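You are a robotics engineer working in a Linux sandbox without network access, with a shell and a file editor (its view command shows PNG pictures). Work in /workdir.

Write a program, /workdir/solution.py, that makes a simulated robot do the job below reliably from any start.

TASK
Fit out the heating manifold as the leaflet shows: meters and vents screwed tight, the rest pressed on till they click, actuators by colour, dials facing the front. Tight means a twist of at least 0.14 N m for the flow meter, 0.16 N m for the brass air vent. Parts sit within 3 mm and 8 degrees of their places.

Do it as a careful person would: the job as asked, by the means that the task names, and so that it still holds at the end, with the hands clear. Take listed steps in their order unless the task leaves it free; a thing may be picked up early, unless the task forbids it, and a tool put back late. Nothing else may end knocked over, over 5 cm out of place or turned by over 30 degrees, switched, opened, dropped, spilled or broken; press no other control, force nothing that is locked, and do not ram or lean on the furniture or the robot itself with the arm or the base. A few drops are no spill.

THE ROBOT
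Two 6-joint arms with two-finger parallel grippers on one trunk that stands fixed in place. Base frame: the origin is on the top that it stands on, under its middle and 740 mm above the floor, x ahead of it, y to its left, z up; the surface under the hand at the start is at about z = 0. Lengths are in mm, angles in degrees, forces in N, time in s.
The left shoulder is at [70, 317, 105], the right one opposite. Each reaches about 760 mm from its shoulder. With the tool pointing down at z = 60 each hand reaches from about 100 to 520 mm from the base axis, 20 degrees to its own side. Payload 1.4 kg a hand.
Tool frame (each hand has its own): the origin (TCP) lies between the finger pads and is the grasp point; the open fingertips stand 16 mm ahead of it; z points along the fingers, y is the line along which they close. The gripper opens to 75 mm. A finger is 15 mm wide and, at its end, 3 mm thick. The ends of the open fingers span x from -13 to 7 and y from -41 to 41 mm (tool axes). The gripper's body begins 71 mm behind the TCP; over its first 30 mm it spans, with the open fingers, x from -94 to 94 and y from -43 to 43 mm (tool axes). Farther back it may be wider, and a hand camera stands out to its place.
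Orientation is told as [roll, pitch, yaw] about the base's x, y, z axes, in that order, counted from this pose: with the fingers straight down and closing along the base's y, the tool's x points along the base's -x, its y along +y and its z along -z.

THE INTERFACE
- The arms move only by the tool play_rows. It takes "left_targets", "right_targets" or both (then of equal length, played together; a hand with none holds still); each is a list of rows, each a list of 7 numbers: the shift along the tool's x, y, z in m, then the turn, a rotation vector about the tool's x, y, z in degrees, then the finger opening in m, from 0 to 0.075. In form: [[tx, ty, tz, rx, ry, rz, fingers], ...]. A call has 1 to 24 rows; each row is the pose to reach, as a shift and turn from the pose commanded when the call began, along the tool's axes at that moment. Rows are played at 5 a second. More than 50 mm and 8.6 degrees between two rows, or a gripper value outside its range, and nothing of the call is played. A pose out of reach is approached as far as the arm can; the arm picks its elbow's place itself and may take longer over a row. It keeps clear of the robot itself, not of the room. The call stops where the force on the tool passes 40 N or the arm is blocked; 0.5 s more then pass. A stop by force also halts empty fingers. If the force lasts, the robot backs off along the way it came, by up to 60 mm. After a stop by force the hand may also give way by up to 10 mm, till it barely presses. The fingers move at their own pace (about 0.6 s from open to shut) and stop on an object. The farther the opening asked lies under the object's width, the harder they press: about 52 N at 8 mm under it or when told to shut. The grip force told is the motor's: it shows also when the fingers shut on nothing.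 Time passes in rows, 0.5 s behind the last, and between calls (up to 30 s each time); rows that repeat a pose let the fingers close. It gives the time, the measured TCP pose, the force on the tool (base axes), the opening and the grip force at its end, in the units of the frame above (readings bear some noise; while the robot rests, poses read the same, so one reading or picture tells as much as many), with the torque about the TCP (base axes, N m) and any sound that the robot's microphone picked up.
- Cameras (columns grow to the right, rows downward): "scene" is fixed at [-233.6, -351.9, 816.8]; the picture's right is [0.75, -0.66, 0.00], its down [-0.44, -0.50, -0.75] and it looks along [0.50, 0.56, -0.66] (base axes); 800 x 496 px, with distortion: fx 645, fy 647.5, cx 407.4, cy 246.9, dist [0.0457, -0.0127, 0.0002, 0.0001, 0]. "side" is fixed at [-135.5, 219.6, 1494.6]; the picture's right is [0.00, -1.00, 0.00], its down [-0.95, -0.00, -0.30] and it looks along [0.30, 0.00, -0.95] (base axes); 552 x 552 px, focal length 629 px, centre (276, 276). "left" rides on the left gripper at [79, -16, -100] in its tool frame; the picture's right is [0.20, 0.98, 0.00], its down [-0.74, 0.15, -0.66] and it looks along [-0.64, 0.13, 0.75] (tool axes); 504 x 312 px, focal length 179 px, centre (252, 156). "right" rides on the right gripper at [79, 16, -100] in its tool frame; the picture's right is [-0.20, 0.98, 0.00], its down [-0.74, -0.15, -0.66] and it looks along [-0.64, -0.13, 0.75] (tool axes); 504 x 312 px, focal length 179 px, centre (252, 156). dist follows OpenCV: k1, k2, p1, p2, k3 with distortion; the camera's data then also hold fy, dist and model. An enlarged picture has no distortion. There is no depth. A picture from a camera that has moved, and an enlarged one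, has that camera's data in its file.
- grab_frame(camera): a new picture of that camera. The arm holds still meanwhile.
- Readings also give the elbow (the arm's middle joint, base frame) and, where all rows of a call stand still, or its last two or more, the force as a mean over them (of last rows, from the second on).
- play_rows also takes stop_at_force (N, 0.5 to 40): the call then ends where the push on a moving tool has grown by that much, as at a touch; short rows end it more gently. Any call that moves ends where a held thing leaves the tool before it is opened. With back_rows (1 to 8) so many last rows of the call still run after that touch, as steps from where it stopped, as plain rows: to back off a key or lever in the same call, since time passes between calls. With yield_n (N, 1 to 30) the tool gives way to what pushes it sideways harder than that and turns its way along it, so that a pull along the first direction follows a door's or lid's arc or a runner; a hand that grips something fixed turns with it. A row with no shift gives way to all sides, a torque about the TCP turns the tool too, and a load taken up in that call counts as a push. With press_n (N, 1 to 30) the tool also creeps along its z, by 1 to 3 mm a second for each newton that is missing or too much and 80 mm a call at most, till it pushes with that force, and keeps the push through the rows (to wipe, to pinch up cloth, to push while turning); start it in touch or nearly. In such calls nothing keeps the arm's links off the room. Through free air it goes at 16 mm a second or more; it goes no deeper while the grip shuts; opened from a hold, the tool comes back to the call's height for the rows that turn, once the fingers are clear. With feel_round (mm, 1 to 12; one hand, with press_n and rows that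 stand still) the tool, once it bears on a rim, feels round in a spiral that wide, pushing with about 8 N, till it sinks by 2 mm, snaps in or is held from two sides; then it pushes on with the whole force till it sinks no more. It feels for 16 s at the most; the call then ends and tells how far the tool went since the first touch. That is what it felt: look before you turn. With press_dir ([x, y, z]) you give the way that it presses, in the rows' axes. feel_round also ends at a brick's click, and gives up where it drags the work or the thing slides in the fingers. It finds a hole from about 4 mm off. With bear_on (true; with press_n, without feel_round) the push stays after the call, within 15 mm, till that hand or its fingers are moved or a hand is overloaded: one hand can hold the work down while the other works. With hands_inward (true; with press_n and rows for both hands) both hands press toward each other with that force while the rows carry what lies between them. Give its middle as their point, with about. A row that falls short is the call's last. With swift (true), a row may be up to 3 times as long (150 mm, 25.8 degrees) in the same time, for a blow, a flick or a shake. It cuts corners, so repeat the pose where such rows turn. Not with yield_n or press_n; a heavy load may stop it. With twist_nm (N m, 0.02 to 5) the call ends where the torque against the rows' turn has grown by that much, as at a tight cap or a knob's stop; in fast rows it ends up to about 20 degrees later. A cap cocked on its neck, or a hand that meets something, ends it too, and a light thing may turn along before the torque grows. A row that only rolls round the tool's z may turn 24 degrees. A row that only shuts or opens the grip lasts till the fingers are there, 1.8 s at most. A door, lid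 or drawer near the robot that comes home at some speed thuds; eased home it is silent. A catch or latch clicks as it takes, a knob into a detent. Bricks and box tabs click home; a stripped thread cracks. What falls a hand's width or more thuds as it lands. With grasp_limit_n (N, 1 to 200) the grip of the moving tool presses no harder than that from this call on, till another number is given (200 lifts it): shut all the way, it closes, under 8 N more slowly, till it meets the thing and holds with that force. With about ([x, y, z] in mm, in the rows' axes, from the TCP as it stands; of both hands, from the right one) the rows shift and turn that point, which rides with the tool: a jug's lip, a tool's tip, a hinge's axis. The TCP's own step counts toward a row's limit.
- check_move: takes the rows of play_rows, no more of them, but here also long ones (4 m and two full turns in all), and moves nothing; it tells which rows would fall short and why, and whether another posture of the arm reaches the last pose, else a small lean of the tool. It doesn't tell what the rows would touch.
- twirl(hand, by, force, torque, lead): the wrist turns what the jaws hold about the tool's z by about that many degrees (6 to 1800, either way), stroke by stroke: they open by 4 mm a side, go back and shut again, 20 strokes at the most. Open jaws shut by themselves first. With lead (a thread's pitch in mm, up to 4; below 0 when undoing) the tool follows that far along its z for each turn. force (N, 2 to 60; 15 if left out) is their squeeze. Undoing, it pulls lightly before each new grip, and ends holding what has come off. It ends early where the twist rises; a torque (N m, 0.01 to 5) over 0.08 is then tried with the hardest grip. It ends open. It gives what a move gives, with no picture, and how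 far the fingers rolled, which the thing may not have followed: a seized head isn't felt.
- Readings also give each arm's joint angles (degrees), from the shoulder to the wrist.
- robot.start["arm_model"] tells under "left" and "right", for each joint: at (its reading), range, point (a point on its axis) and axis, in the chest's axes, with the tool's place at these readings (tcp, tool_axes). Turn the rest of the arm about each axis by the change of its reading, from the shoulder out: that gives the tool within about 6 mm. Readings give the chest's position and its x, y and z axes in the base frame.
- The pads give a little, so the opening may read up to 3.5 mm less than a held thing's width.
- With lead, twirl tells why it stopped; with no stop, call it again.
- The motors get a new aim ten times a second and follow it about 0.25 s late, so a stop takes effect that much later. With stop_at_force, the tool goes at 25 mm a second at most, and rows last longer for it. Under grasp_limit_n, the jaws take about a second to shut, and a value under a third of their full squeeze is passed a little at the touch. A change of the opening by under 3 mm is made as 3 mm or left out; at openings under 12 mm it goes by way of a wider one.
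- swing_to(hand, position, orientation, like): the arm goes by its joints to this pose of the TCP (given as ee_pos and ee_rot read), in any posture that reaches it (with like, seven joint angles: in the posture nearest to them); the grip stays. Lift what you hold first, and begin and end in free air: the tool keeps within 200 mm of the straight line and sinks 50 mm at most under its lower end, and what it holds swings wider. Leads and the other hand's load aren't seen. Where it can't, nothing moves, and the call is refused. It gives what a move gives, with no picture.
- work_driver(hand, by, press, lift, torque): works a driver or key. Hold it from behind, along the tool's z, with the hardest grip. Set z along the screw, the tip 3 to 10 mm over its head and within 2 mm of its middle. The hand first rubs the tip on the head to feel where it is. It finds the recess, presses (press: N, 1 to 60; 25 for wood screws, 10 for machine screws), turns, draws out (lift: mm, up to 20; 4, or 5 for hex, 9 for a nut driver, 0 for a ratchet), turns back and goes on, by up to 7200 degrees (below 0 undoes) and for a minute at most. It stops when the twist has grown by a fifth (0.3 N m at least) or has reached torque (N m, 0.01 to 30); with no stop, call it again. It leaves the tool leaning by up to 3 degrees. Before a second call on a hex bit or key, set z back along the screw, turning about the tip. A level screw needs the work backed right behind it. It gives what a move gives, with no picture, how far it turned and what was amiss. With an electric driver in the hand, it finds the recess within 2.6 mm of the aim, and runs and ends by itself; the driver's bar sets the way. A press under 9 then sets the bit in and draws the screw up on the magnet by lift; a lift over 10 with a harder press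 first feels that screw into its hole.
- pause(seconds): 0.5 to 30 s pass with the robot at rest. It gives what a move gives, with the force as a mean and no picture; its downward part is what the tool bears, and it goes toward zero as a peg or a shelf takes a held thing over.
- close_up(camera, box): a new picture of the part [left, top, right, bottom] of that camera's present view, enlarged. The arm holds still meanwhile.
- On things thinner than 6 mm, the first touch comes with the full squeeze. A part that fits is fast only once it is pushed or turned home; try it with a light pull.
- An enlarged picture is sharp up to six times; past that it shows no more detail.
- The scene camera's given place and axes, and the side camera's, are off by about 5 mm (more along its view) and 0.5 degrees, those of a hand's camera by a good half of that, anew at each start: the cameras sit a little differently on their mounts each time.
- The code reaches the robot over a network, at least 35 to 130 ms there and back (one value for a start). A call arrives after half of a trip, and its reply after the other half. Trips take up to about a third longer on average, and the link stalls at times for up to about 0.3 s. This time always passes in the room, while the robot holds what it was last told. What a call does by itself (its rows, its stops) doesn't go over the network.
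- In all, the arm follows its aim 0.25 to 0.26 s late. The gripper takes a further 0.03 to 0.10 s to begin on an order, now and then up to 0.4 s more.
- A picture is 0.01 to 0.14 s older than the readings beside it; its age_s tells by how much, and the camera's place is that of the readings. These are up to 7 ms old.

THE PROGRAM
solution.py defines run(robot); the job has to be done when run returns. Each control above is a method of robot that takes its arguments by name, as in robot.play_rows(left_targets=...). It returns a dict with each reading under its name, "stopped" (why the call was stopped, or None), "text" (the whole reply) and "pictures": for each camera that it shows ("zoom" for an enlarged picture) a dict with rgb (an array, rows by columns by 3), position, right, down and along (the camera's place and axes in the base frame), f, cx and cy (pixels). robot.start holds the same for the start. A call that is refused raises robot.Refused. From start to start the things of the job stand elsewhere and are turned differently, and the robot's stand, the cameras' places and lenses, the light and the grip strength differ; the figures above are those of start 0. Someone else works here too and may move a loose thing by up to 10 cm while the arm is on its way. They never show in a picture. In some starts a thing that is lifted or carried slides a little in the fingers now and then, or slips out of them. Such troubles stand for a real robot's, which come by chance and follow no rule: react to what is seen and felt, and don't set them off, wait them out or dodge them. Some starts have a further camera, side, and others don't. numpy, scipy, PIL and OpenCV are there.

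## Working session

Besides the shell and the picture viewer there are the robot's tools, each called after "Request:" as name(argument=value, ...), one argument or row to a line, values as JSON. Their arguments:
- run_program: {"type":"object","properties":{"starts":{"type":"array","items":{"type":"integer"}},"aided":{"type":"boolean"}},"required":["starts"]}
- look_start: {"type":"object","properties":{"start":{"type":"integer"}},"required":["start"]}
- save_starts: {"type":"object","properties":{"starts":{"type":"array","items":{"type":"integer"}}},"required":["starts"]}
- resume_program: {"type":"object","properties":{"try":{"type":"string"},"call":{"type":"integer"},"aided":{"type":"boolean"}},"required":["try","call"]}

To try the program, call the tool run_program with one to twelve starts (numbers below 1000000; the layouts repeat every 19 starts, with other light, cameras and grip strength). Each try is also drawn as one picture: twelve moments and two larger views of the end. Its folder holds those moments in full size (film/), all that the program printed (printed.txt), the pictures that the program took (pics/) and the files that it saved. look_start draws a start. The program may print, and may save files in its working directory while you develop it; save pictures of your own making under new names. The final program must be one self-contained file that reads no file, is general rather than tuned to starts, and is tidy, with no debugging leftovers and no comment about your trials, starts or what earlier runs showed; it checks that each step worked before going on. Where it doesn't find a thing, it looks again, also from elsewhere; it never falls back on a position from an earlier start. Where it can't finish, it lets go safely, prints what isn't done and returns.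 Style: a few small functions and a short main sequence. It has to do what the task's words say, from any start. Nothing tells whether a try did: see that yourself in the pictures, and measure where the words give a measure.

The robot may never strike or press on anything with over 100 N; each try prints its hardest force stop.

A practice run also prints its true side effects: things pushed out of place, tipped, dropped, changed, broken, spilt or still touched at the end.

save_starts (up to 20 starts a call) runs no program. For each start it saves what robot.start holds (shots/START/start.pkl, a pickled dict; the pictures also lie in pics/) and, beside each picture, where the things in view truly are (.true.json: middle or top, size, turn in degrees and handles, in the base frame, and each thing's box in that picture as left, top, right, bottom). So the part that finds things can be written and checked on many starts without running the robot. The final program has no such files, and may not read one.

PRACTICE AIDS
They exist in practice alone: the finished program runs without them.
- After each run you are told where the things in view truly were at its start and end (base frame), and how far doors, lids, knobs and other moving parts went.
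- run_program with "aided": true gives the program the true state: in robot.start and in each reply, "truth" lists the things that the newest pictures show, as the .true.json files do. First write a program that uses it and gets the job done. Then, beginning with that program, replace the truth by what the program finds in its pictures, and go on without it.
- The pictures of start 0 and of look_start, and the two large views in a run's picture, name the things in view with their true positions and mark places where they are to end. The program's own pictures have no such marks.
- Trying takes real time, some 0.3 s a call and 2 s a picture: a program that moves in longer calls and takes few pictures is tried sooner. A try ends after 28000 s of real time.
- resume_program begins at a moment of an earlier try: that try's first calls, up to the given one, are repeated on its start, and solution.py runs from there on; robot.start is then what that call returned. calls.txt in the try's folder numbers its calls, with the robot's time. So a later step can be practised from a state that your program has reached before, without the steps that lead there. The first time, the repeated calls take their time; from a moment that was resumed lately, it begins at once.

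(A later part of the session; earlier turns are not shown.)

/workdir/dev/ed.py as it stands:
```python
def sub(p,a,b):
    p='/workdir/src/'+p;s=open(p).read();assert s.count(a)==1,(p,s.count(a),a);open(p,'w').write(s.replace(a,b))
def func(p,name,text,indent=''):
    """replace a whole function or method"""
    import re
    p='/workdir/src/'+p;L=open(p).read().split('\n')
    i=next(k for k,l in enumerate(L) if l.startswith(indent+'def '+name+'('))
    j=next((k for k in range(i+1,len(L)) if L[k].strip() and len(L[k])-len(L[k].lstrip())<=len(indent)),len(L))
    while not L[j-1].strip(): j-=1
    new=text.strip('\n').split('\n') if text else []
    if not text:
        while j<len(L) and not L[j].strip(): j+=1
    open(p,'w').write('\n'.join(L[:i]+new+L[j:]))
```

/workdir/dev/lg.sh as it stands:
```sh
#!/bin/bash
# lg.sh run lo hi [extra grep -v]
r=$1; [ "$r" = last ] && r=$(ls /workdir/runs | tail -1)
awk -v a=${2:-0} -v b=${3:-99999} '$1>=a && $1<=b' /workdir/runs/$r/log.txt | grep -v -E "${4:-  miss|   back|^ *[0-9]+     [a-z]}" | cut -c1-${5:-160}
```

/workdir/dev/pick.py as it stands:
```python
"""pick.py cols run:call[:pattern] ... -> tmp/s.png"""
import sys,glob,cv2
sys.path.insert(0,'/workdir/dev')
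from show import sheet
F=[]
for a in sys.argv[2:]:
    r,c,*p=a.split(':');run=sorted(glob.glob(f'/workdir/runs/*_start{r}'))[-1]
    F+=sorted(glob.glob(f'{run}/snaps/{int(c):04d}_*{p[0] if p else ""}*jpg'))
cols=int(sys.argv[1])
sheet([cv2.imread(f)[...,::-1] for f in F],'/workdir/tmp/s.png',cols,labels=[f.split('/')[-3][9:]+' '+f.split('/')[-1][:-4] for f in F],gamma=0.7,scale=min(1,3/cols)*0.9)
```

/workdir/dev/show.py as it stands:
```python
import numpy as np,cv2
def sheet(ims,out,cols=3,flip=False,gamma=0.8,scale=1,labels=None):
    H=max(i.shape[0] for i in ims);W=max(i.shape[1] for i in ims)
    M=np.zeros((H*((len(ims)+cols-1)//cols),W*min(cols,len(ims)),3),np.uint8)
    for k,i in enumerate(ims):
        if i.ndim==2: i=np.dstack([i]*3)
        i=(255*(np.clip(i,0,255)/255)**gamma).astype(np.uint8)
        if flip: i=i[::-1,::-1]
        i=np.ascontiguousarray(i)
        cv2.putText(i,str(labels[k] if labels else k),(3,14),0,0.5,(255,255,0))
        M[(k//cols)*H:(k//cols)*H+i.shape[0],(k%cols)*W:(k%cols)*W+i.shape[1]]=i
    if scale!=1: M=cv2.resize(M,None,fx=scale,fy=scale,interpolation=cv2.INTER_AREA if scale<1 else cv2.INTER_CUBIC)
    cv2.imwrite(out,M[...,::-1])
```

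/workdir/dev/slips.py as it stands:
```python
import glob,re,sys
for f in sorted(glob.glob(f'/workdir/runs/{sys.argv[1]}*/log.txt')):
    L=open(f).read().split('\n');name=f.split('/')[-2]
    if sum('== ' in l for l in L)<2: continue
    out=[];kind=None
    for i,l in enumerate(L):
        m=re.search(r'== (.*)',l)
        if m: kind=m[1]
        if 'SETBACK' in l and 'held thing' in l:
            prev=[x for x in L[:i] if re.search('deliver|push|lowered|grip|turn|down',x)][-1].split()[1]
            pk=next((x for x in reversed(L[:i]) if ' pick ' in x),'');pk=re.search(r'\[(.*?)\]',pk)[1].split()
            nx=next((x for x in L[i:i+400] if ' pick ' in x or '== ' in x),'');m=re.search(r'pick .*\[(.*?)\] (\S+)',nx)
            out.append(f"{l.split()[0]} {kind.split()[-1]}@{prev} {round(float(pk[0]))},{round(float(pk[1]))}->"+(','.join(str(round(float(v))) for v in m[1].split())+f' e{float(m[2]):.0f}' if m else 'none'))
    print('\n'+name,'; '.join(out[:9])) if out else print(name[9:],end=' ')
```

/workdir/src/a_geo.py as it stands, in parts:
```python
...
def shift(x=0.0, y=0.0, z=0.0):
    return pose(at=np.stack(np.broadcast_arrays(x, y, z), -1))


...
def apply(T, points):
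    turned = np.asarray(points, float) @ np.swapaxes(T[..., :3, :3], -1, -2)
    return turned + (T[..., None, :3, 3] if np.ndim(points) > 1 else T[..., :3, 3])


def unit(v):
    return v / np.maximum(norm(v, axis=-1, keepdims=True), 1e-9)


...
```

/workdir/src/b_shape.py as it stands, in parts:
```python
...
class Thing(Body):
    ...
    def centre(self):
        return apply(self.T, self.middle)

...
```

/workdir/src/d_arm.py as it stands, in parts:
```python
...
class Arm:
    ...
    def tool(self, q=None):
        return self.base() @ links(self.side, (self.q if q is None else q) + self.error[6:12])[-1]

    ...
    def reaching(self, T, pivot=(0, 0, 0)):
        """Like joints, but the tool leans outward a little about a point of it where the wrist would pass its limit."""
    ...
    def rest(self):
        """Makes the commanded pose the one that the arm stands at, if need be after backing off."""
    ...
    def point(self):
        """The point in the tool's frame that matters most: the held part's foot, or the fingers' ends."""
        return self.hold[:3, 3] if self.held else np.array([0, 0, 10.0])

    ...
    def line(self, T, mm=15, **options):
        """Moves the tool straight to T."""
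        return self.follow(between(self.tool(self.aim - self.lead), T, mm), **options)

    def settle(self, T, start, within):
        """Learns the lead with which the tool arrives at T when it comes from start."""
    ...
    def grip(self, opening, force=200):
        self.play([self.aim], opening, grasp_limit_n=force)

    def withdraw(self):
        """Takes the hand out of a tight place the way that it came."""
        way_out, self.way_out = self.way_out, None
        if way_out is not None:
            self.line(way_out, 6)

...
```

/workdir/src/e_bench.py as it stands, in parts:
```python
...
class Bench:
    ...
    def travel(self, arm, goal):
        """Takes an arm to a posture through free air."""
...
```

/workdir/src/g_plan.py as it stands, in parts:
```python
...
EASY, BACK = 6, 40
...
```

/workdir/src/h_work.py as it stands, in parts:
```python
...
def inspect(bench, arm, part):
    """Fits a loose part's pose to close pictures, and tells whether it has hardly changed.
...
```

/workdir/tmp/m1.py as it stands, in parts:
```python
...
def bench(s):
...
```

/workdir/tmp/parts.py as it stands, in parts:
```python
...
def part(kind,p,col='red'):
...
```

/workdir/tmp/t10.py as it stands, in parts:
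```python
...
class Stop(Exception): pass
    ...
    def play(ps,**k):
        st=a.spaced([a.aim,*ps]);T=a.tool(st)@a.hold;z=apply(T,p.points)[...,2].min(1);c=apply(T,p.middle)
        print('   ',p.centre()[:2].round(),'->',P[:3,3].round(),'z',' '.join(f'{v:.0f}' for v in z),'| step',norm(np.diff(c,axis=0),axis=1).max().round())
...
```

```bash
cd /workdir; python dev/slips.py 065; dev/lg.sh 065_start0 195 380 | grep -v -E "route|found [a-xz]" | head -50; echo;  dev/lg.sh 065_start0 760 1060 | grep -v -E "route|found [a-ce-z]|colours" | head -70
```

```text
065_start0 129 actuator@deliver 351,517->270,578,25 e8; 230 actuator@deliver 374,737->632,776,30 e-102; 407 actuator@deliver 432,553->562,402,27 e8; 526 actuator@deliver 357,608->566,526,28 e8; 650 dial@deliver 155,19->171,102,7 e7; 781 dial@deliver 421,-224->377,-298,8 e-103

065_start1 148 actuator@deliver 318,579->335,662,24 e10; 242 actuator@deliver 372,812->518,596,26 e8; 374 actuator@deliver 443,573->572,390,27 e8; 510 actuator@deliver 435,669->586,577,31 e2; 728 dial@deliver 382,-106->326,-107,8 e8; 874 dial@deliver 162,182->159,175,8 e8

065_start3 179 actuator@deliver 301,194->427,202,25 e8; 305 actuator@deliver 327,280->436,151,25 e7; 433 actuator@deliver 484,57->514,-100,29 e11; 516 actuator@deliver 515,200->629,-6,30 e10; 628 dial@deliver 198,-294->288,-357,7 e-102; 879 dial@deliver 205,-82->220,-116,7 e8

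065_start4 133 actuator@deliver 374,261->453,233,25 e8; 286 actuator@deliver 346,482->409,432,28 e2; 463 actuator@deliver 513,339->506,348,28 e2; 664 actuator@deliver 357,347->527,403,26 e8; 785 dial@deliver 145,-179->171,-82,7 e9; 916 dial@deliver 376,-446->325,-478,10 e10

065_start6 203 actuator@deliver 348,22->480,52,24 e7; 303 actuator@deliver 320,277->244,186,24 e9; 412 actuator@deliver 516,-19->536,-29,31 e10; 511 actuator@deliver 373,139->389,118,28 e11; 608 dial@deliver 75,-513->127,-521,8 e10; 726 dial@deliver 196,-404->213,-283,8 e8

065_start7 125 actuator@deliver 452,-32->631,-49,30 e3; 338 actuator@deliver 307,165->429,150,25 e8; 440 actuator@deliver 453,46->512,-122,30 e11; 521 actuator@deliver 378,18->468,80,25 e7; 648 dial@deliver 95,-619->119,-621,8 e10; 786 dial@deliver 459,-321->488,-394,6 e5
 195    push 4 [-0.7 -0.4  1.2] [-2.4, 0.9, 6.8]
 196    push 7 [-0.5 -0.3 -1.3] [-1.0, 0.4, 8.9]
 197   rests [-0.7 -0.   2.1]
 203   seat 0.93 [-0.5 -0.3  1.3]
 206    at [ 0.1 -0.2 -4.3  0.1 -0.2  0.2]
 207   grip 40.60 for 42 52.00
 208    push 10 [-1.   0.7  5. ] [-0.9, 0.2, 13.9]
 209   ! play_rows heard: snap
 209    push 17 [-1.2  0.5  4. ] [-0.6, 1.0, 19.0]
 212 == yellow actuator
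 212  pick yellow actuator [374.1 736.7  21.8] 7.93 left 11
 217   inspect yellow actuator 0.24 0.50 [-0.5  0.   3.5] [-0.1 -0.1 -0.6]
 217   colours yellow* 386 purple 361 orange 368
 224    at [-3.2  3.  -1.7 -0.3 -0.5 -0.1]
 225   grip 40.90 for 42 51.90
 228   held 0.67 [ 3.3 -1.3  1.5 -1.   0.9 -1.1] of 0.67 0.67 0.67 0.00
 228  deliver 8.42 [ 85.1 109.1  21. ]
 228    carry -2.61 24.06 [ 49.  55.  66.  85. 186. 192. 133.  66.  51.]
 230 !! SETBACK stopped in row 4: the held thing left the tool (injected)
 230   lost at [503. 609.  57.]
 244   found yellow actuator [638. 775.  21.] 621.54
 244   maybe yellow actuator [638. 775.  21.] 621.54
 248   inspect yellow actuator 0.29 0.75 [-6.2  0.6  8.8] [-0.  -0.  -0.8]
 248   colours yellow* 963 purple 237 orange 806
 248  pick yellow actuator [631.9 775.7  29.9] -102.49 right 8
 248  drag 0.37
 253   inspect yellow actuator 0.32 0.41 [-0.2 -3.5 -2.2] [ 0.  0. -1.]
 253   colours yellow* 528 purple -874 orange 348
 260   dragged [-77.8 -66.4 -20.1] for [-80.4 -67.5   0. ] z -16.65 top [2.1, 1.6, 0.8]
 264   inspect yellow actuator -0.32 -0.50 [-7.7 12.6 -1.2] [-0.  -0.  12.4]
 266   inspect yellow actuator -0.25 -0.01 [33.8 40.2 -3.5] [ 0.   0.  -5.8]
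 266 !! SETBACK the yellow actuator is not where it was
 266   lost at [566. 716.  28.]
 280   found yellow actuator [640. 775.  22.] 743.25
 280   maybe yellow actuator [640. 775.  22.] 743.25
 284   inspect yellow actuator 0.26 0.78 [-7.2 -0.5  5.3] [-0.  -0.   1.8]
 284   colours yellow* 1055 purple 96 orange 849
 284  pick yellow actuator [632.3 774.8  27.5] -102.49 right 8
 284  drag 0.35
 289   inspect yellow actuator 0.38 0.74 [-0.3 -3.1 -0.1] [ 0.   0.  -0.4]
 289   colours yellow* 909 purple -524 orange 666
 298   dragged [-105.    -2.1  -31.3] for [-105.    0.    0.] z -29.14 top [1.6, 1.4, -1.2]
 302   inspect yellow actuator -0.22 -0.08 [-2.4 -4.7  1.5] [  0.    0.  -21.4]
 304   inspect yellow actuator -0.34 -0.01 [44.3 -3.4 -5.8] [  0.   -0.  -25.8]
 304 !! SETBACK the yellow actuator is not where it was
 304   lost at [543. 770.  27.]
 318   found yellow actuator [638. 778.  22.] 565.85
 318   maybe yellow actuator [638. 778.  22.] 565.85
 322   inspect yellow actuator 0.40 0.76 [-4.7  2.2  8.9] [0.  0.  2.6]
 322   colours yellow* 856 purple 213 orange 718

 760   ! play_rows heard: snap
 760    push 10 [-1.4 -0.4 -4.7] [-0.4, -1.1, 8.3]
 766   seat 0.89 [-1.7  0.7  1.2]
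 767   check dial 0.46 [-0.3 -0.1  1.2  0.1  0.8 -2.9] thought -0.38 print 12.00 eye [-91.   0. 153.]
 767 == dial
 767  pick dial [ 420.8 -223.8    6.7] 7.37 right 41
 772   inspect dial 0.37 0.71 [-3.9 -0.9 -1.3] [ 0.  -0.  -0.3]
 775    at [-1.  -0.7 -5.8  0.6 -0.5  0.2]
 776   grip 38.20 for 40 52.30
 779   held 0.74 [ 1.4  0.1  6.  -0.5  0.1 -0.4] of 0.18 0.74 0.74 0.00
 779  deliver 7.96 [135.3 120.8   7.3]
 779    carry -1.96 24.69 [39. 48. 63. 89. 94. 98. 42. 39. 47.]
 780   ! play_rows heard: thud
 781 !! SETBACK stopped in row 8: the held thing left the tool (injected)
 781   lost at [ 295. -214.   91.]
 806   found dial [ 381. -300.    8.] 283.46
 806   maybe dial [ 381. -300.    8.] 283.46
 809   inspect dial -0.10 0.77 [-4.9  0.8 -0.1] [ 0.  -0.  -2.7]
 811   inspect dial 0.08 0.76 [-4.3  1.1  0.7] [ 0.  -0.  -3.1]
 811  pick dial [ 376.7 -298.5    8.4] -102.51 left 15
 811  drag -8.71
 815   inspect dial -0.03 0.72 [-2.1 -1.2  0.9] [-0. -0. 16.]
 815  pick dial [ 374.7 -299.7    9.3] -102.51 left 15
 815  drag -99
 815 !! SETBACK the dial is out of reach
 815   lost at [ 375. -300.    9.]
 843   found dial [ 378. -300.    8.] 233.87
 843   maybe dial [ 378. -300.    8.] 233.87
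 846   inspect dial -0.01 0.82 [-1.   2.3  1.7] [-0.  0.  8.]
 848   inspect dial 0.08 0.80 [0.4 2.4 1.2] [ 0.  -0.   8.6]
 848  pick dial [ 378.7 -297.3    8.9] -102.51 left 15
 848  drag -8.11
 853   inspect dial -0.04 0.72 [-4.5 -0.1  1.5] [-0.  -0.  14.6]
 853  pick dial [ 374.2 -297.4   10.4] -102.51 left 15
 853  drag -99
 853 !! SETBACK the dial is out of reach
 853   lost at [ 374. -297.   10.]
 878   found dial [ 379. -299.    8.] 276.80
 878   maybe dial [ 379. -299.    8.] 276.80
 881   inspect dial -0.13 0.78 [-1.4  0.1 -0.6] [0.  0.  0.1]
 883   inspect dial -0.02 0.78 [-0.9 -0.  -1.5] [ 0.  -0.   0.3]
 885   inspect dial 0.31 0.85 [-2.7 -0.5  6.1] [120.7  38.7 -20.7]
 885  pick dial [ 375.9 -299.    14.4] -102.69 left 6
 885  drag -9.36
 889   inspect dial 0.42 0.82 [-4.8 -1.1 -2.7] [ 0.  -0.  -1.8]
 896   dragged [51.9 82.4  3.6] for [52.5 90.9  0. ] z -1.15 top [-0.8, -1.3, -0.2]
 900   inspect dial -0.40 -0.92 [-2.1  4.3 -0. ] [ 0.  -0.  20.4]
 902   inspect dial -0.23 0.37 [-69.1 -17.3  23. ] [ 37.5  67.2 -69.8]
 904   inspect dial -0.08 0.63 [-63.6 -33.7  25.4] [-58.6  70.1  11.6]
 904 !! SETBACK the dial is not where it was
 904   lost at [ 415. -230.   12.]
 928   found dial [ 376. -299.    7.] 405.87
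 928   maybe dial [ 376. -299.    7.] 405.87
 931   inspect dial -0.13 0.78 [ 2.3  2.4 -0.7] [-0.   0.  -1.8]
 933   inspect dial -0.08 0.77 [ 1.8  1.9 -0.2] [-0.   0.  -1.1]
 935   inspect dial 0.26 0.78 [1.8 1.9 8.4] [121.3  42.2 -21.5]
 935  pick dial [ 377.7 -297.1   15.8] -102.70 left 6
 935  drag -8.10
 941   inspect dial 0.33 0.67 [-1.5  0.3 -1.2] [ 0.  -0.  -3.8]
 947   dragged [23.7 42.2 -4.1] for [32.5 56.3  0. ] z -11.82 top [1.4, -3.7, -0.5]
 948   dragged [39.3 59.2 -3. ] for [32.5 56.3  0. ] z -10.68 top [1.1, -1.9, -0.7]
 952   inspect dial -0.18 0.06 [-12.7 -18.6   2.5] [  0.    0.  -21.2]
 954   inspect dial -0.16 -0.02 [-33.  -55.3  -6.3] [-32.8 145.3 -71.2]
 956   inspect dial 0.15 0.43 [-26.4 -37.    3.1] [166.4  34.9 -53. ]
 956  pick dial [ 383.2 -283.4   17.7] 4.37 right 43
 962   inspect dial -0.11 0.81 [ -9.2 -15.3  -3.9] [-0.1  0.1 -2.7]
 964   inspect dial -0.13 0.67 [ -4.2 -14.8 -10.5] [53.5 -3.1 -7.8]
 966   inspect dial 0.30 0.85 [ -8.6 -16.3  -6.1] [-164.3  -39.8   51. ]
 966  pick dial [ 374.7 -299.7   11.6] -102.73 left 6
 966  drag -10.84
```

```bash
cd /workdir; python dev/pick.py 4 0:253 0:289 0:809 0:815 0:885 0:889 0:941 0:966 0:904:any 0:956 0:1017 0:779; dev/lg.sh 065_start0 966 1060 | grep -v -E "route|found [a-ce-z]|colours" | head -30
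```

```text
 966   inspect dial 0.30 0.85 [ -8.6 -16.3  -6.1] [-164.3  -39.8   51. ]
 966  pick dial [ 374.7 -299.7   11.6] -102.73 left 6
 966  drag -10.84
 972   inspect dial 0.41 0.69 [1.8 1.6 3. ] [ 0.   0.  -0.9]
 983   dragged [ 79.8  66.3 -18.4] for [80.4 67.5  0. ] z -25.95 top [-1.1, 1.4, -0.8]
 987   inspect dial -0.35 -0.65 [-9.   1.7  0.1] [ -0.   -0.  -19.5]
 989   inspect dial 0.02 0.44 [-68.2 -63.2  -6.7] [-90.4 104.7 -47.8]
 989  pick dial [ 376.1 -305.     8. ] 2.81 right 20
 995   inspect dial -0.28 -0.23 [ 2.1 12.6  0.7] [  0.    0.  -16.2]
 997   inspect dial -0.11 0.69 [-1.   5.6  0.3] [ -0.   -0.  129.7]
 999   inspect dial 0.24 0.83 [-2.1  4.8  4.1] [  91.7 -102.3   47.8]
 999  pick dial [ 374.  -300.2   12.1] -102.72 left 6
 999  drag -11.63
1005   inspect dial 0.07 0.59 [8.  0.7 1.8] [ 0. -0.  3.]
1011   dragged [ 11.4  64.8 -20.3] for [11.3 64.   0. ] z -22.76 top [2.1, -2.4, 0.1]
1015   inspect dial -0.37 -0.84 [-2.   2.9  0.4] [ 0.  -0.  15.3]
1017   inspect dial -0.10 -0.41 [ -2.3 -58.8  -5.9] [-127.4   22.3  -12.3]
1017 !! SETBACK the dial is not where it was
1017   lost at [ 392. -244.   14.]
1044   found dial [ 378. -299.    8.] 290.55
1044   maybe dial [ 378. -299.    8.] 290.55
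1047   inspect dial -0.05 0.86 [0.7 0.8 0.5] [0.  0.  1.3]
1049   inspect dial 0.01 0.83 [-0.6  1.4  5.5] [0.  0.  0.9]
```

View /workdir/tmp/s.png

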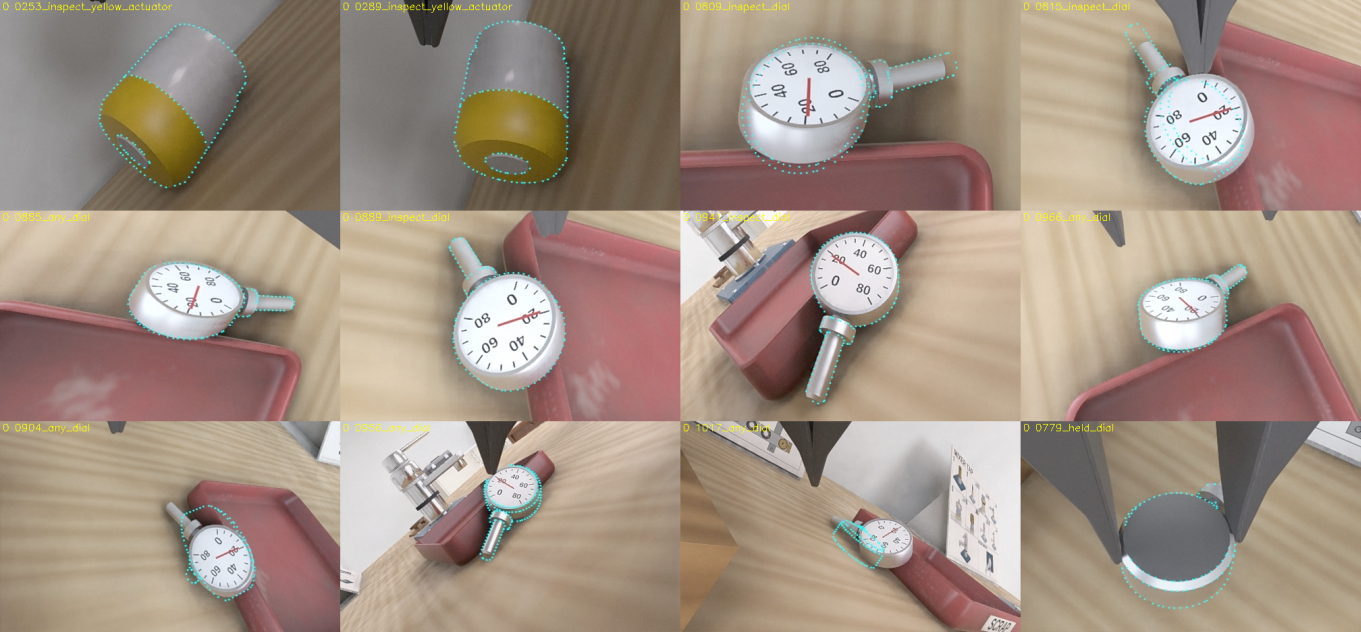

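```bash
cd /workdir; ls runs/065_start0/states | sed -n 4,12p | tr '\n' ' '; ls runs/065_start0/states | grep -E "^0(8|9)" | tr '\n' ' '; grep -n "press_n" -r old/*/*.py old/*.py dev/*.py 2>/dev/null | cut -c1-150 | head; cat dev/drags.py; python dev/drags.py 2>/dev/null | tail -70 | cut -c1-150
```

```text
0146_green_actuator.pkl 0157_green_actuator.pkl 0168_green_actuator.pkl 0179_green_actuator.pkl 0197_green_actuator.pkl 0212_yellow_actuator.pkl 0226_yellow_actuator.pkl 0248_yellow_actuator.pkl 0284_yellow_actuator.pkl 0811_dial.pkl 0815_dial.pkl 0848_dial.pkl 0853_dial.pkl 0885_dial.pkl 0935_dial.pkl 0956_dial.pkl 0966_dial.pkl 0989_dial.pkl 0999_dial.pkl old/src1/d_arm.py:95:            if self.reply["stopped"] or "press_n" in options:
import sys,glob,re
for r in sorted(sum((glob.glob(f'/workdir/runs/{p}*') for p in sys.argv[1:]),[])):
    try: L=open(r+'/log.txt').read().split('\n')
    except OSError: continue
    for i,l in enumerate(L):
        if 'dragged' in l and 'dragged' not in L[i+1]:
            j=i
            while 'dragged' in L[j-1]: j-=1
            ins=[x for x in L[i+1:i+5] if 'inspect' in x]
            n=re.search(r'inspect (\D+) -?\d',ins[0]).group(1) if ins else '?'
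            m=re.findall(r'\[.*?\]',L[j]);z=[re.search(r' z (\S+)',x).group(1) for x in L[j:i+1]]
            print(r.split('/')[-1][:3],r.split('start')[-1],l[:4],n.ljust(16),'for',m[1],'went',re.findall(r'\[.*?\]',l)[0],'z',*z,'push' if 'push' in l else 'top','off',re.findall(r'\[.*?\]',ins[-1])[0] if ins else '','LOST' if any('not where' in x for x in L[i+1:i+5]) else '')
```

```bash
cd /workdir; python dev/drags.py 05 06 | grep top | cut -c1-150 | tail -50; python dev/drags.py 05 06 | grep -c push;  python dev/drags.py 05 06 | grep push | grep -c LOST; grep -n -B8 -A12 "press_n" old/src1/d_arm.py | sed -n 1,40p
```

```text
052 58 1373 red handle       for [-35.   0.   0.] went [-64.4  -3.  -15.6] z -15.51 -15.44 -15.96 top off [-40.5   3.3   0.4] LOST
052 60 1255 red handle       for [35.  0.  0.] went [42.5  0.4 -8.1] z 0.28 -8.11 top off [-1.4  0.1  0.8] 
052 60 1356 dial             for [-61.1  22.2   0. ] went [-60.2  27.8  -0.4] z -4.89 -4.86 top off [ 1.8  1.2 -0.6] 
052 60 1370 dial             for [-26.8 -22.5   0. ] went [-21.6 -23.5  -0.3] z -5.40 top off [-0.3 -0.  -0.8] 
052 60 1384 dial             for [-26.8 -22.5   0. ] went [-19.9 -20.6  -0. ] z -4.51 top off [-0.6 -2.  -0.4] 
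052 60 1509 dial             for [ 6.1 34.5  0. ] went [ 5.8 30.4 -8.5] z -7.85 top off [ -2.9 -29.5   0.9] 
052 60 1525 dial             for [ 6.1 34.5  0. ] went [ 6.  28.  -9.2] z -8.77 top off [ -3.8 -27.5   1. ] 
052 60 1544 dial             for [ 6.1 34.5  0. ] went [ 3.1 31.4 -0.6] z -6.01 -5.82 top off [ 4.4 -4.3 -1.2] 
052 60 1566 dial             for [ 6.1 34.5  0. ] went [ 3.4 29.6 -8.5] z -4.35 top off [ -2.5 -30.1   1. ] 
052 61 1474 dial             for [-17.5 -30.3   0. ] went [-13.9 -24.5  -0.1] z -2.35 top off [ 0.4  1.  -0.8] 
057 53  938 green actuator   for [-52.5  90.9   0. ] went [-50.2  91.6  -4.9] z -5.83 top off [33.7 17.5 -1.5] LOST
057 53  984 green actuator   for [-32.5  56.3   0. ] went [-30.7  55.4  -9.7] z -10.64 top off [ 24.4 -31.8   0.6] 
057 53 1000 green actuator   for [-32.5  56.3   0. ] went [-32.4  52.4  -9. ] z -11.41 top off [ 11.7 -27.5  -0.7] 
057 53 1018 green actuator   for [-32.5  56.3   0. ] went [-30.6  53.3  -9.2] z -11.21 top off [35.8 24.   4.3] LOST
057 53 1065 green actuator   for [-11.3  64.    0. ] went [-7.  64.7 -9.9] z -10.78 top off [  6.9 -40.2   0.1] 
057 53 1081 green actuator   for [-32.5  56.3   0. ] went [-28.   55.4  -8.6] z -11.47 top off [ 0.3 -0.1 -0.3] 
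057 54  887 green actuator   for [ 6.1 34.5  0. ] went [ 4.3 24.7  0.7] z 2.05 top off [-2.8 -2.  -1.1] 
057 54 1408 dial             for [ 98.7 -35.9   0. ] went [ 96.3 -33.7  -5.7] z -9.36 top off [-35.1  10.1   2.1] 
057 54 1424 dial             for [ 61.1 -22.2   0. ] went [ 60.7 -20.1  -3.7] z -6.59 top off [-31.4  16.4  -2.5] LOST
057 54 1458 dial             for [ 61.1 -22.2   0. ] went [ 52.3 -18.7  -4.5] z -8.61 top off [-4.6 -1.7  0.4] 
057 77  912 green actuator   for [11.3 64.   0. ] went [12.2 52.4  0.2] z -0.35 top off [-0.2  0.1  0.3] 
057 77  927 green actuator   for [-6.1 34.5  0. ] went [-3.  38.   1.9] z -1.69 0.23 top off [ 1.2 -1.2 -0.1] 
057 79 1334 dial             for [-98.7 -35.9   0. ] went [-102.1  -32.2    0.2] z -2.05 -2.13 top off [2.6 1.  0.1] 
058 101  968 green actuator   for [-18.2 103.4   0. ] went [-16.4  99.8  -5.4] z -8.44 top off [-1.4 -2.7  3.1] 
058 110  914 green actuator   for [-32.5  56.3   0. ] went [-31.1  53.7  -7.7] z -11.64 top off [ 21.9 -32.9   0.1] 
058 111 1320 dial             for [ 98.7 -35.9   0. ] went [ 97.2 -34.1  -7.9] z -9.90 top off [-55.   12.6  27.2] LOST
058 111 1356 dial             for [ 98.7 -35.9   0. ] went [ 97.6 -32.9  -9.6] z -10.10 top off [-75.5  15.2  26.1] LOST
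058 111 1391 dial             for [ 98.7 -35.9   0. ] went [ 98.6 -32.8 -10.2] z -10.41 top off [-47.9  29.7  -1.2] LOST
058 111 1426 dial             for [ 98.7 -35.9   0. ] went [ 97.9 -33.1  -8.8] z -9.83 top off [-69.4   5.2  25.9] LOST
058 111 1460 dial             for [ 98.7 -35.9   0. ] went [ 97.5 -33.1  -9.3] z -10.38 top off [-0.6  1.3  1.6] 
058 96  855 green actuator   for [ 18.2 103.4   0. ] went [ 21.7 103.3  -5.5] z -8.33 top off [-1.5  1.4  0.8] 
062 13 1465 dial             for [-98.7  35.9   0. ] went [-93.3  34.8 -13. ] z -20.13 top off [ 34.  -26.4   9.8] LOST
062 13 1935 dial             for [-98.7 -35.9   0. ] went [-92.8 -35.1 -10.7] z -17.40 top off [28.2 30.7  9.5] LOST
062 13 1994 dial             for [-105.    0.    0.] went [-99.5  -1.8 -11.2] z -18.73 top off [59.1 -6.1 -5.9] 
063 11 1028 orange actuator  for [52.5 90.9  0. ] went [51.  85.1 -2.5] z -0.52 top off [24.3  3.5  4.1] LOST
064 204  712 collar           for [11.3 64.   0. ] went [  3.2  66.2 -15.1] z -10.38 top off [  2.1 -34.1   4.8] 
064 204  729 collar           for [52.5 90.9  0. ] went [ 44.5  93.1 -12.9] z -12.47 top off [-34.  -44.    4.8] LOST
064 205  893 green actuator   for [-80.4  67.5   0. ] went [-77.3  56.6  -2.7] z -4.09 top off [ 4.7 -3.4  2.4] 
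065 0  260 yellow actuator  for [-80.4 -67.5   0. ] went [-77.8 -66.4 -20.1] z -16.65 top off [33.8 40.2 -3.5] LOST
065 0  298 yellow actuator  for [-105.    0.    0.] went [-105.    -2.1  -31.3] z -29.14 top off [44.3 -3.4 -5.8] LOST
065 0  333 yellow actuator  for [-80.4 -67.5   0. ] went [-82.8 -62.6 -26.7] z -23.96 top off [ 9.2 47.5 -7.4] LOST
065 0  369 yellow actuator  for [-98.7 -35.9   0. ] went [-99.3 -35.2 -24.3] z -23.84 top off [29.9  4.  -4.7] LOST
065 0  896 dial             for [52.5 90.9  0. ] went [51.9 82.4  3.6] z -1.15 top off [-63.6 -33.7  25.4] LOST
065 0  948 dial             for [32.5 56.3  0. ] went [39.3 59.2 -3. ] z -11.82 -10.68 top off [-26.4 -37.    3.1] 
065 0  983 dial             for [80.4 67.5  0. ] went [ 79.8  66.3 -18.4] z -25.95 top off [ 2.1 12.6  0.7] 
065 0 1011 dial             for [11.3 64.   0. ] went [ 11.4  64.8 -20.3] z -22.76 top off [ -2.3 -58.8  -5.9] LOST
065 1  125 green actuator   for [ 18.2 103.4   0. ] went [ 17.8 101.5  -6.9] z -8.86 top off [ -6.4 -34.1  -2.9] 
065 1  350 purple actuator  for [65.  0.  0.] went [60.4  6.2 -5.1] z -7.06 top off [-40.1   0.9   2. ] 
065 3  673 dial             for [-98.7 -35.9   0. ] went [-96.6 -44.5  -0.1] z -2.85 -2.89 top off [0.6 0.4 0.1] 
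065 6  180 green actuator   for [-18.2 103.4   0. ] went [-11.4  97.    1. ] z -0.70 top off [ 1.3 -1.3 -0.7] 
58
1
87-        """Plays rows of joint angles; tells whether they ran to their end."""
88-        self.opening = self.opening if opening is None else opening
89-        for k in range(0, len(postures), 24):
90-            start = inv(self.as_read(self.aim))
91-            rows = [[*twist[:3] / 1000, *twist[3:], self.opening / 1000]
92-                    for twist in (to_twist(start @ self.as_read(q)) for q in postures[k:k + 24])]
93-            self.take(self.robot.play_rows(**{self.name + "_targets": rows}, **options))
94-            self.aim = postures[k:k + 24][-1]
95:            if self.reply["stopped"] or "press_n" in options:
96-                self.aim = self.q.copy()
97-            if self.reply["stopped"]:
98-                return False
99-        return True
100-
101-    def rest(self):
102-        """Makes the commanded pose the one that the arm stands at."""
103-        self.take(self.robot.swing_to(hand=self.name, position=self.reply[self.name + "_ee_pos"],
104-                                      orientation=self.reply[self.name + "_ee_rot"]))
105-        self.aim = self.q.copy()
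106-
107-    def swing(self, q):
```

```bash
cd /workdir; python - <<'E'
import sys,re;sys.path.insert(0,'dev')
from ed import *
func('h_work.py','shove','''
def shove(bench, part, arm, T, move):
    """Shoves a part over the table with the shut fingers, which press a little if they are set on its top."""
    bench.bad_poses.append(T)
    arm.grip(0, 10)
    bench.travel(arm, arm.reaching(T @ shift(z=-BACK)))
    before, on_top = part.centre(), apply(T, (0, 0, 16))[2] > part.centre()[2]
    if not inspect(bench, arm, part):
        return bench.bad_poses.pop()
    T = shift(*(part.centre() - before)) @ T
    arm.way_out = T @ shift(z=-BACK)
    arm.settle(T @ shift(z=-8), T @ shift(z=-22), 1.5)
    arm.line(T, 3)
    pressing = dict(press_n=4, press_dir=(-T[2, :3]).tolist()) if on_top else {}
    arm.play([arm.aim] * (1 + 9 * on_top), **pressing)
    start = apply(arm.tool(), arm.point())
    log("  set on", start - apply(T, arm.point()), arm.reply[arm.name + "_ft_force"], arm.reply["text"][:300] if on_top else "")  # DBG
    for beyond in (0, 15, 30):
        arm.line(shift(*beyond * unit(move[:2, 3])) @ move @ T, 4.5, **pressing)
        gone = apply(arm.tool(), arm.point()) - start
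        log("  dragged", gone, "for", move[:3, 3], "z", arm.tool()[2, 3] - T[2, 3], "top" if on_top else "push", arm.reply[arm.name + "_ft_force"])  # DBG
        if norm(gone[:2] - move[:2, 3]) < 13:
            break
    part.T, arm.lead = shift(*0.85 * gone[:2]) @ part.T, np.zeros(6)
    arm.rest() if on_top else arm.play([arm.q])
    arm.way_out = shift(z=8) @ arm.tool() @ shift(z=-BACK)
    arm.withdraw()
    inspect(bench, arm, part)
''')
E
cat > dev/cfg.py <<'E'
import glob
states=glob.glob('/workdir/runs/065_start0/states/*');steps=[11];halt=False
E
```

```text
(no output)
```

Request:
resume_program(
  try="065_start0",
  call=248,
)

```text
start 0: the program ran to its end; ended at 1237 s after 225 calls; force stops 0; side effects: none; picture: runs/066_start0/film.png
truly, at the start (base frame, mm): flow meter middle [274.0, -5.0, 53.0], turned -79.0 degrees; flow meter middle [287.0, -70.0, 53.0], turned -79.0 degrees; flow meter middle [299.0, -134.0, 53.0], turned -79.0 degrees; flow meter middle [336.0, 7.0, 53.0], turned -79.0 degrees; red locking collar middle [272.0, 581.0, 11.0], turned 39.0 degrees; red locking collar middle [69.0, 483.0, 11.0], turned -146.0 degrees; red locking collar middle [278.0, 741.0, 11.0], turned 90.0 degrees; red locking collar middle [521.0, 413.0, 11.0], turned 2.0 degrees; brass air vent middle [349.0, -57.0, 52.0], turned -79.0 degrees; brass air vent middle [362.0, -122.0, 52.0], turned -79.0 degrees; green actuator middle [354.0, 503.0, 26.0], turned -101.0 degrees; yellow actuator middle [382.0, 718.0, 21.0], turned 117.0 degrees; purple actuator middle [436.0, 539.0, 26.0], turned -75.0 degrees; orange actuator middle [365.0, 592.0, 26.0], turned -108.0 degrees; red valve handle middle [143.0, 505.0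, 9.0], turned -176.0 degrees; blue valve handle middle [621.0, 540.0, 9.0], turned 140.0 degrees
truly, at the end (base frame, mm): flow meter middle [274.0, -5.0, 53.0], turned -79.0 degrees; flow meter middle [287.0, -70.0, 53.0], turned -79.0 degrees; flow meter middle [299.0, -134.0, 53.0], turned -79.0 degrees; flow meter middle [336.0, 7.0, 53.0], turned -79.0 degrees; red locking collar middle [248.0, 612.0, 11.0], turned 41.0 degrees; red locking collar middle [69.0, 483.0, 11.0], turned -146.0 degrees; red locking collar middle [278.0, 741.0, 11.0], turned 90.0 degrees; red locking collar middle [521.0, 413.0, 11.0], turned 2.0 degrees; brass air vent middle [349.0, -57.0, 52.0], turned -79.0 degrees; brass air vent middle [362.0, -122.0, 52.0], turned -79.0 degrees; green actuator middle [375.0, 310.0, 156.0], turned -145.0 degrees; yellow actuator middle [681.0, 778.0, 21.0], turned -148.0 degrees; purple actuator middle [407.0, 531.0, 26.0], turned -68.0 degrees; orange actuator middle [316.0, 599.0, 26.0], turned -122.0 degrees; red valve handle middle [143.0, 505.0, 9.0], turned -176.0 degrees; blue valve handle middle [621.0, 540.0, 9.0], turned 140.0 degrees
steps 1 ['11 FAILED'] calls 473 MB 320 cpu 144 ['267 the yellow is not where it was', '298 stopped in row 24 (left hand):', '306 the yellow is out of reach', '323 the yellow is out of reach', '342 the yellow is out of reach', '361 the yellow is out of reach', '378 the yellow is out of reach', '397 the yellow is out of reach', '414 the yellow is out of reach']
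```

```bash
cd /workdir; cat dev/cfg.py; cat solution.py | head; wc -l src/*.py; dev/lg.sh 066_start0 248 320 | cut -c1-220 | head -80
```

```text
import glob
states=glob.glob('/workdir/runs/065_start0/states/*');steps=[11];halt=False
import sys;sys.path[:0]=['/workdir/dev']
from x3 import run
    71 src/a_geo.py
   210 src/b_shape.py
   194 src/c_sight.py
   254 src/d_arm.py
   208 src/e_bench.py
   272 src/f_find.py
   185 src/g_plan.py
   593 src/h_work.py
  1987 total
 248 == yellow actuator
 248  pick yellow actuator [631.9 775.7  29.9] -102.49 right 8
 248  drag 0.37
 253   inspect yellow actuator 0.31 0.40 [ 0.2 -3.6 -1.9] [ 0.  0. -1.]
 253   colours yellow* 524 purple -885 orange 345
 259   set on [4.8 2.  3.3] [0.3, -1.1, 2.4] time: 654.1
 260   dragged [-65.8 -63.5  -2.3] for [-80.4 -67.5   0. ] z -0.56 top [4.4, 2.1, 4.9]
 261   dragged [-75.6 -73.   -1.4] for [-80.4 -67.5   0. ] z 0.26 top [3.8, 3.2, 5.0]
 265   inspect yellow actuator -0.38 -0.67 [-7.6 10.5  0.3] [-0.  -0.  24.2]
 267   inspect yellow actuator -0.22 -0.10 [21.4 40.1 -5.5] [  0.    0.  -10.9]
 267 !! SETBACK the yellow actuator is not where it was
 267   lost at [568. 710.  28.]
 282   found purple actuator [429. 554.  27.] 939.45
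 282   found blue handle [619. 558.  10.] 622.77
 282   found yellow actuator [636. 776.  22.] 473.22
 282   maybe yellow actuator [636. 776.  22.] 473.22
 285   inspect yellow actuator 0.22 0.73 [-3.4 -0.3  6.2] [ 0.   0.  -0.9]
 285   colours yellow* 794 purple 99 orange 641
 285  pick yellow actuator [632.8 776.   28.2] -102.49 right 8
 285  drag 0.30
 290   inspect yellow actuator 0.36 0.68 [-1.8 -4.1 -0.7] [ 0.   0.  -0.9]
 290   colours yellow* 853 purple -553 orange 625
 296   set on [3.1 2.2 1. ] [-1.0, -0.4, 3.1] time: 753.5
 297   ! play_rows stopped in row 24 (left hand): the arm was blocked (forearm on something outside); the commanded pose is now the measured one
 298 !! SETBACK stopped in row 24 (left hand): the arm was blocked (forearm on something outside); the commanded pose is now the measured one
 299  pick yellow actuator [631.  771.9  27.5] -102.49 right 8
 299  drag 0.45
 304   inspect yellow actuator -0.37 -0.40 [12.8  1.7 -0.1] [  0.    0.  -14.3]
 306   inspect yellow actuator 0.31 0.71 [40.8 27.9  0.6] [-0.1 -0.   0.9]
 306   colours yellow* 688 purple 302 orange 604
 306  pick yellow actuator [671.8 799.7  28.1] -102.49 right 8
 306  drag -98.48
 306 !! SETBACK the yellow actuator is out of reach
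 306   lost at [672. 800.  28.]
 319   found yellow actuator [676. 803.  23.] 510.36
 319   maybe yellow actuator [676. 803.  23.] 510.36
```

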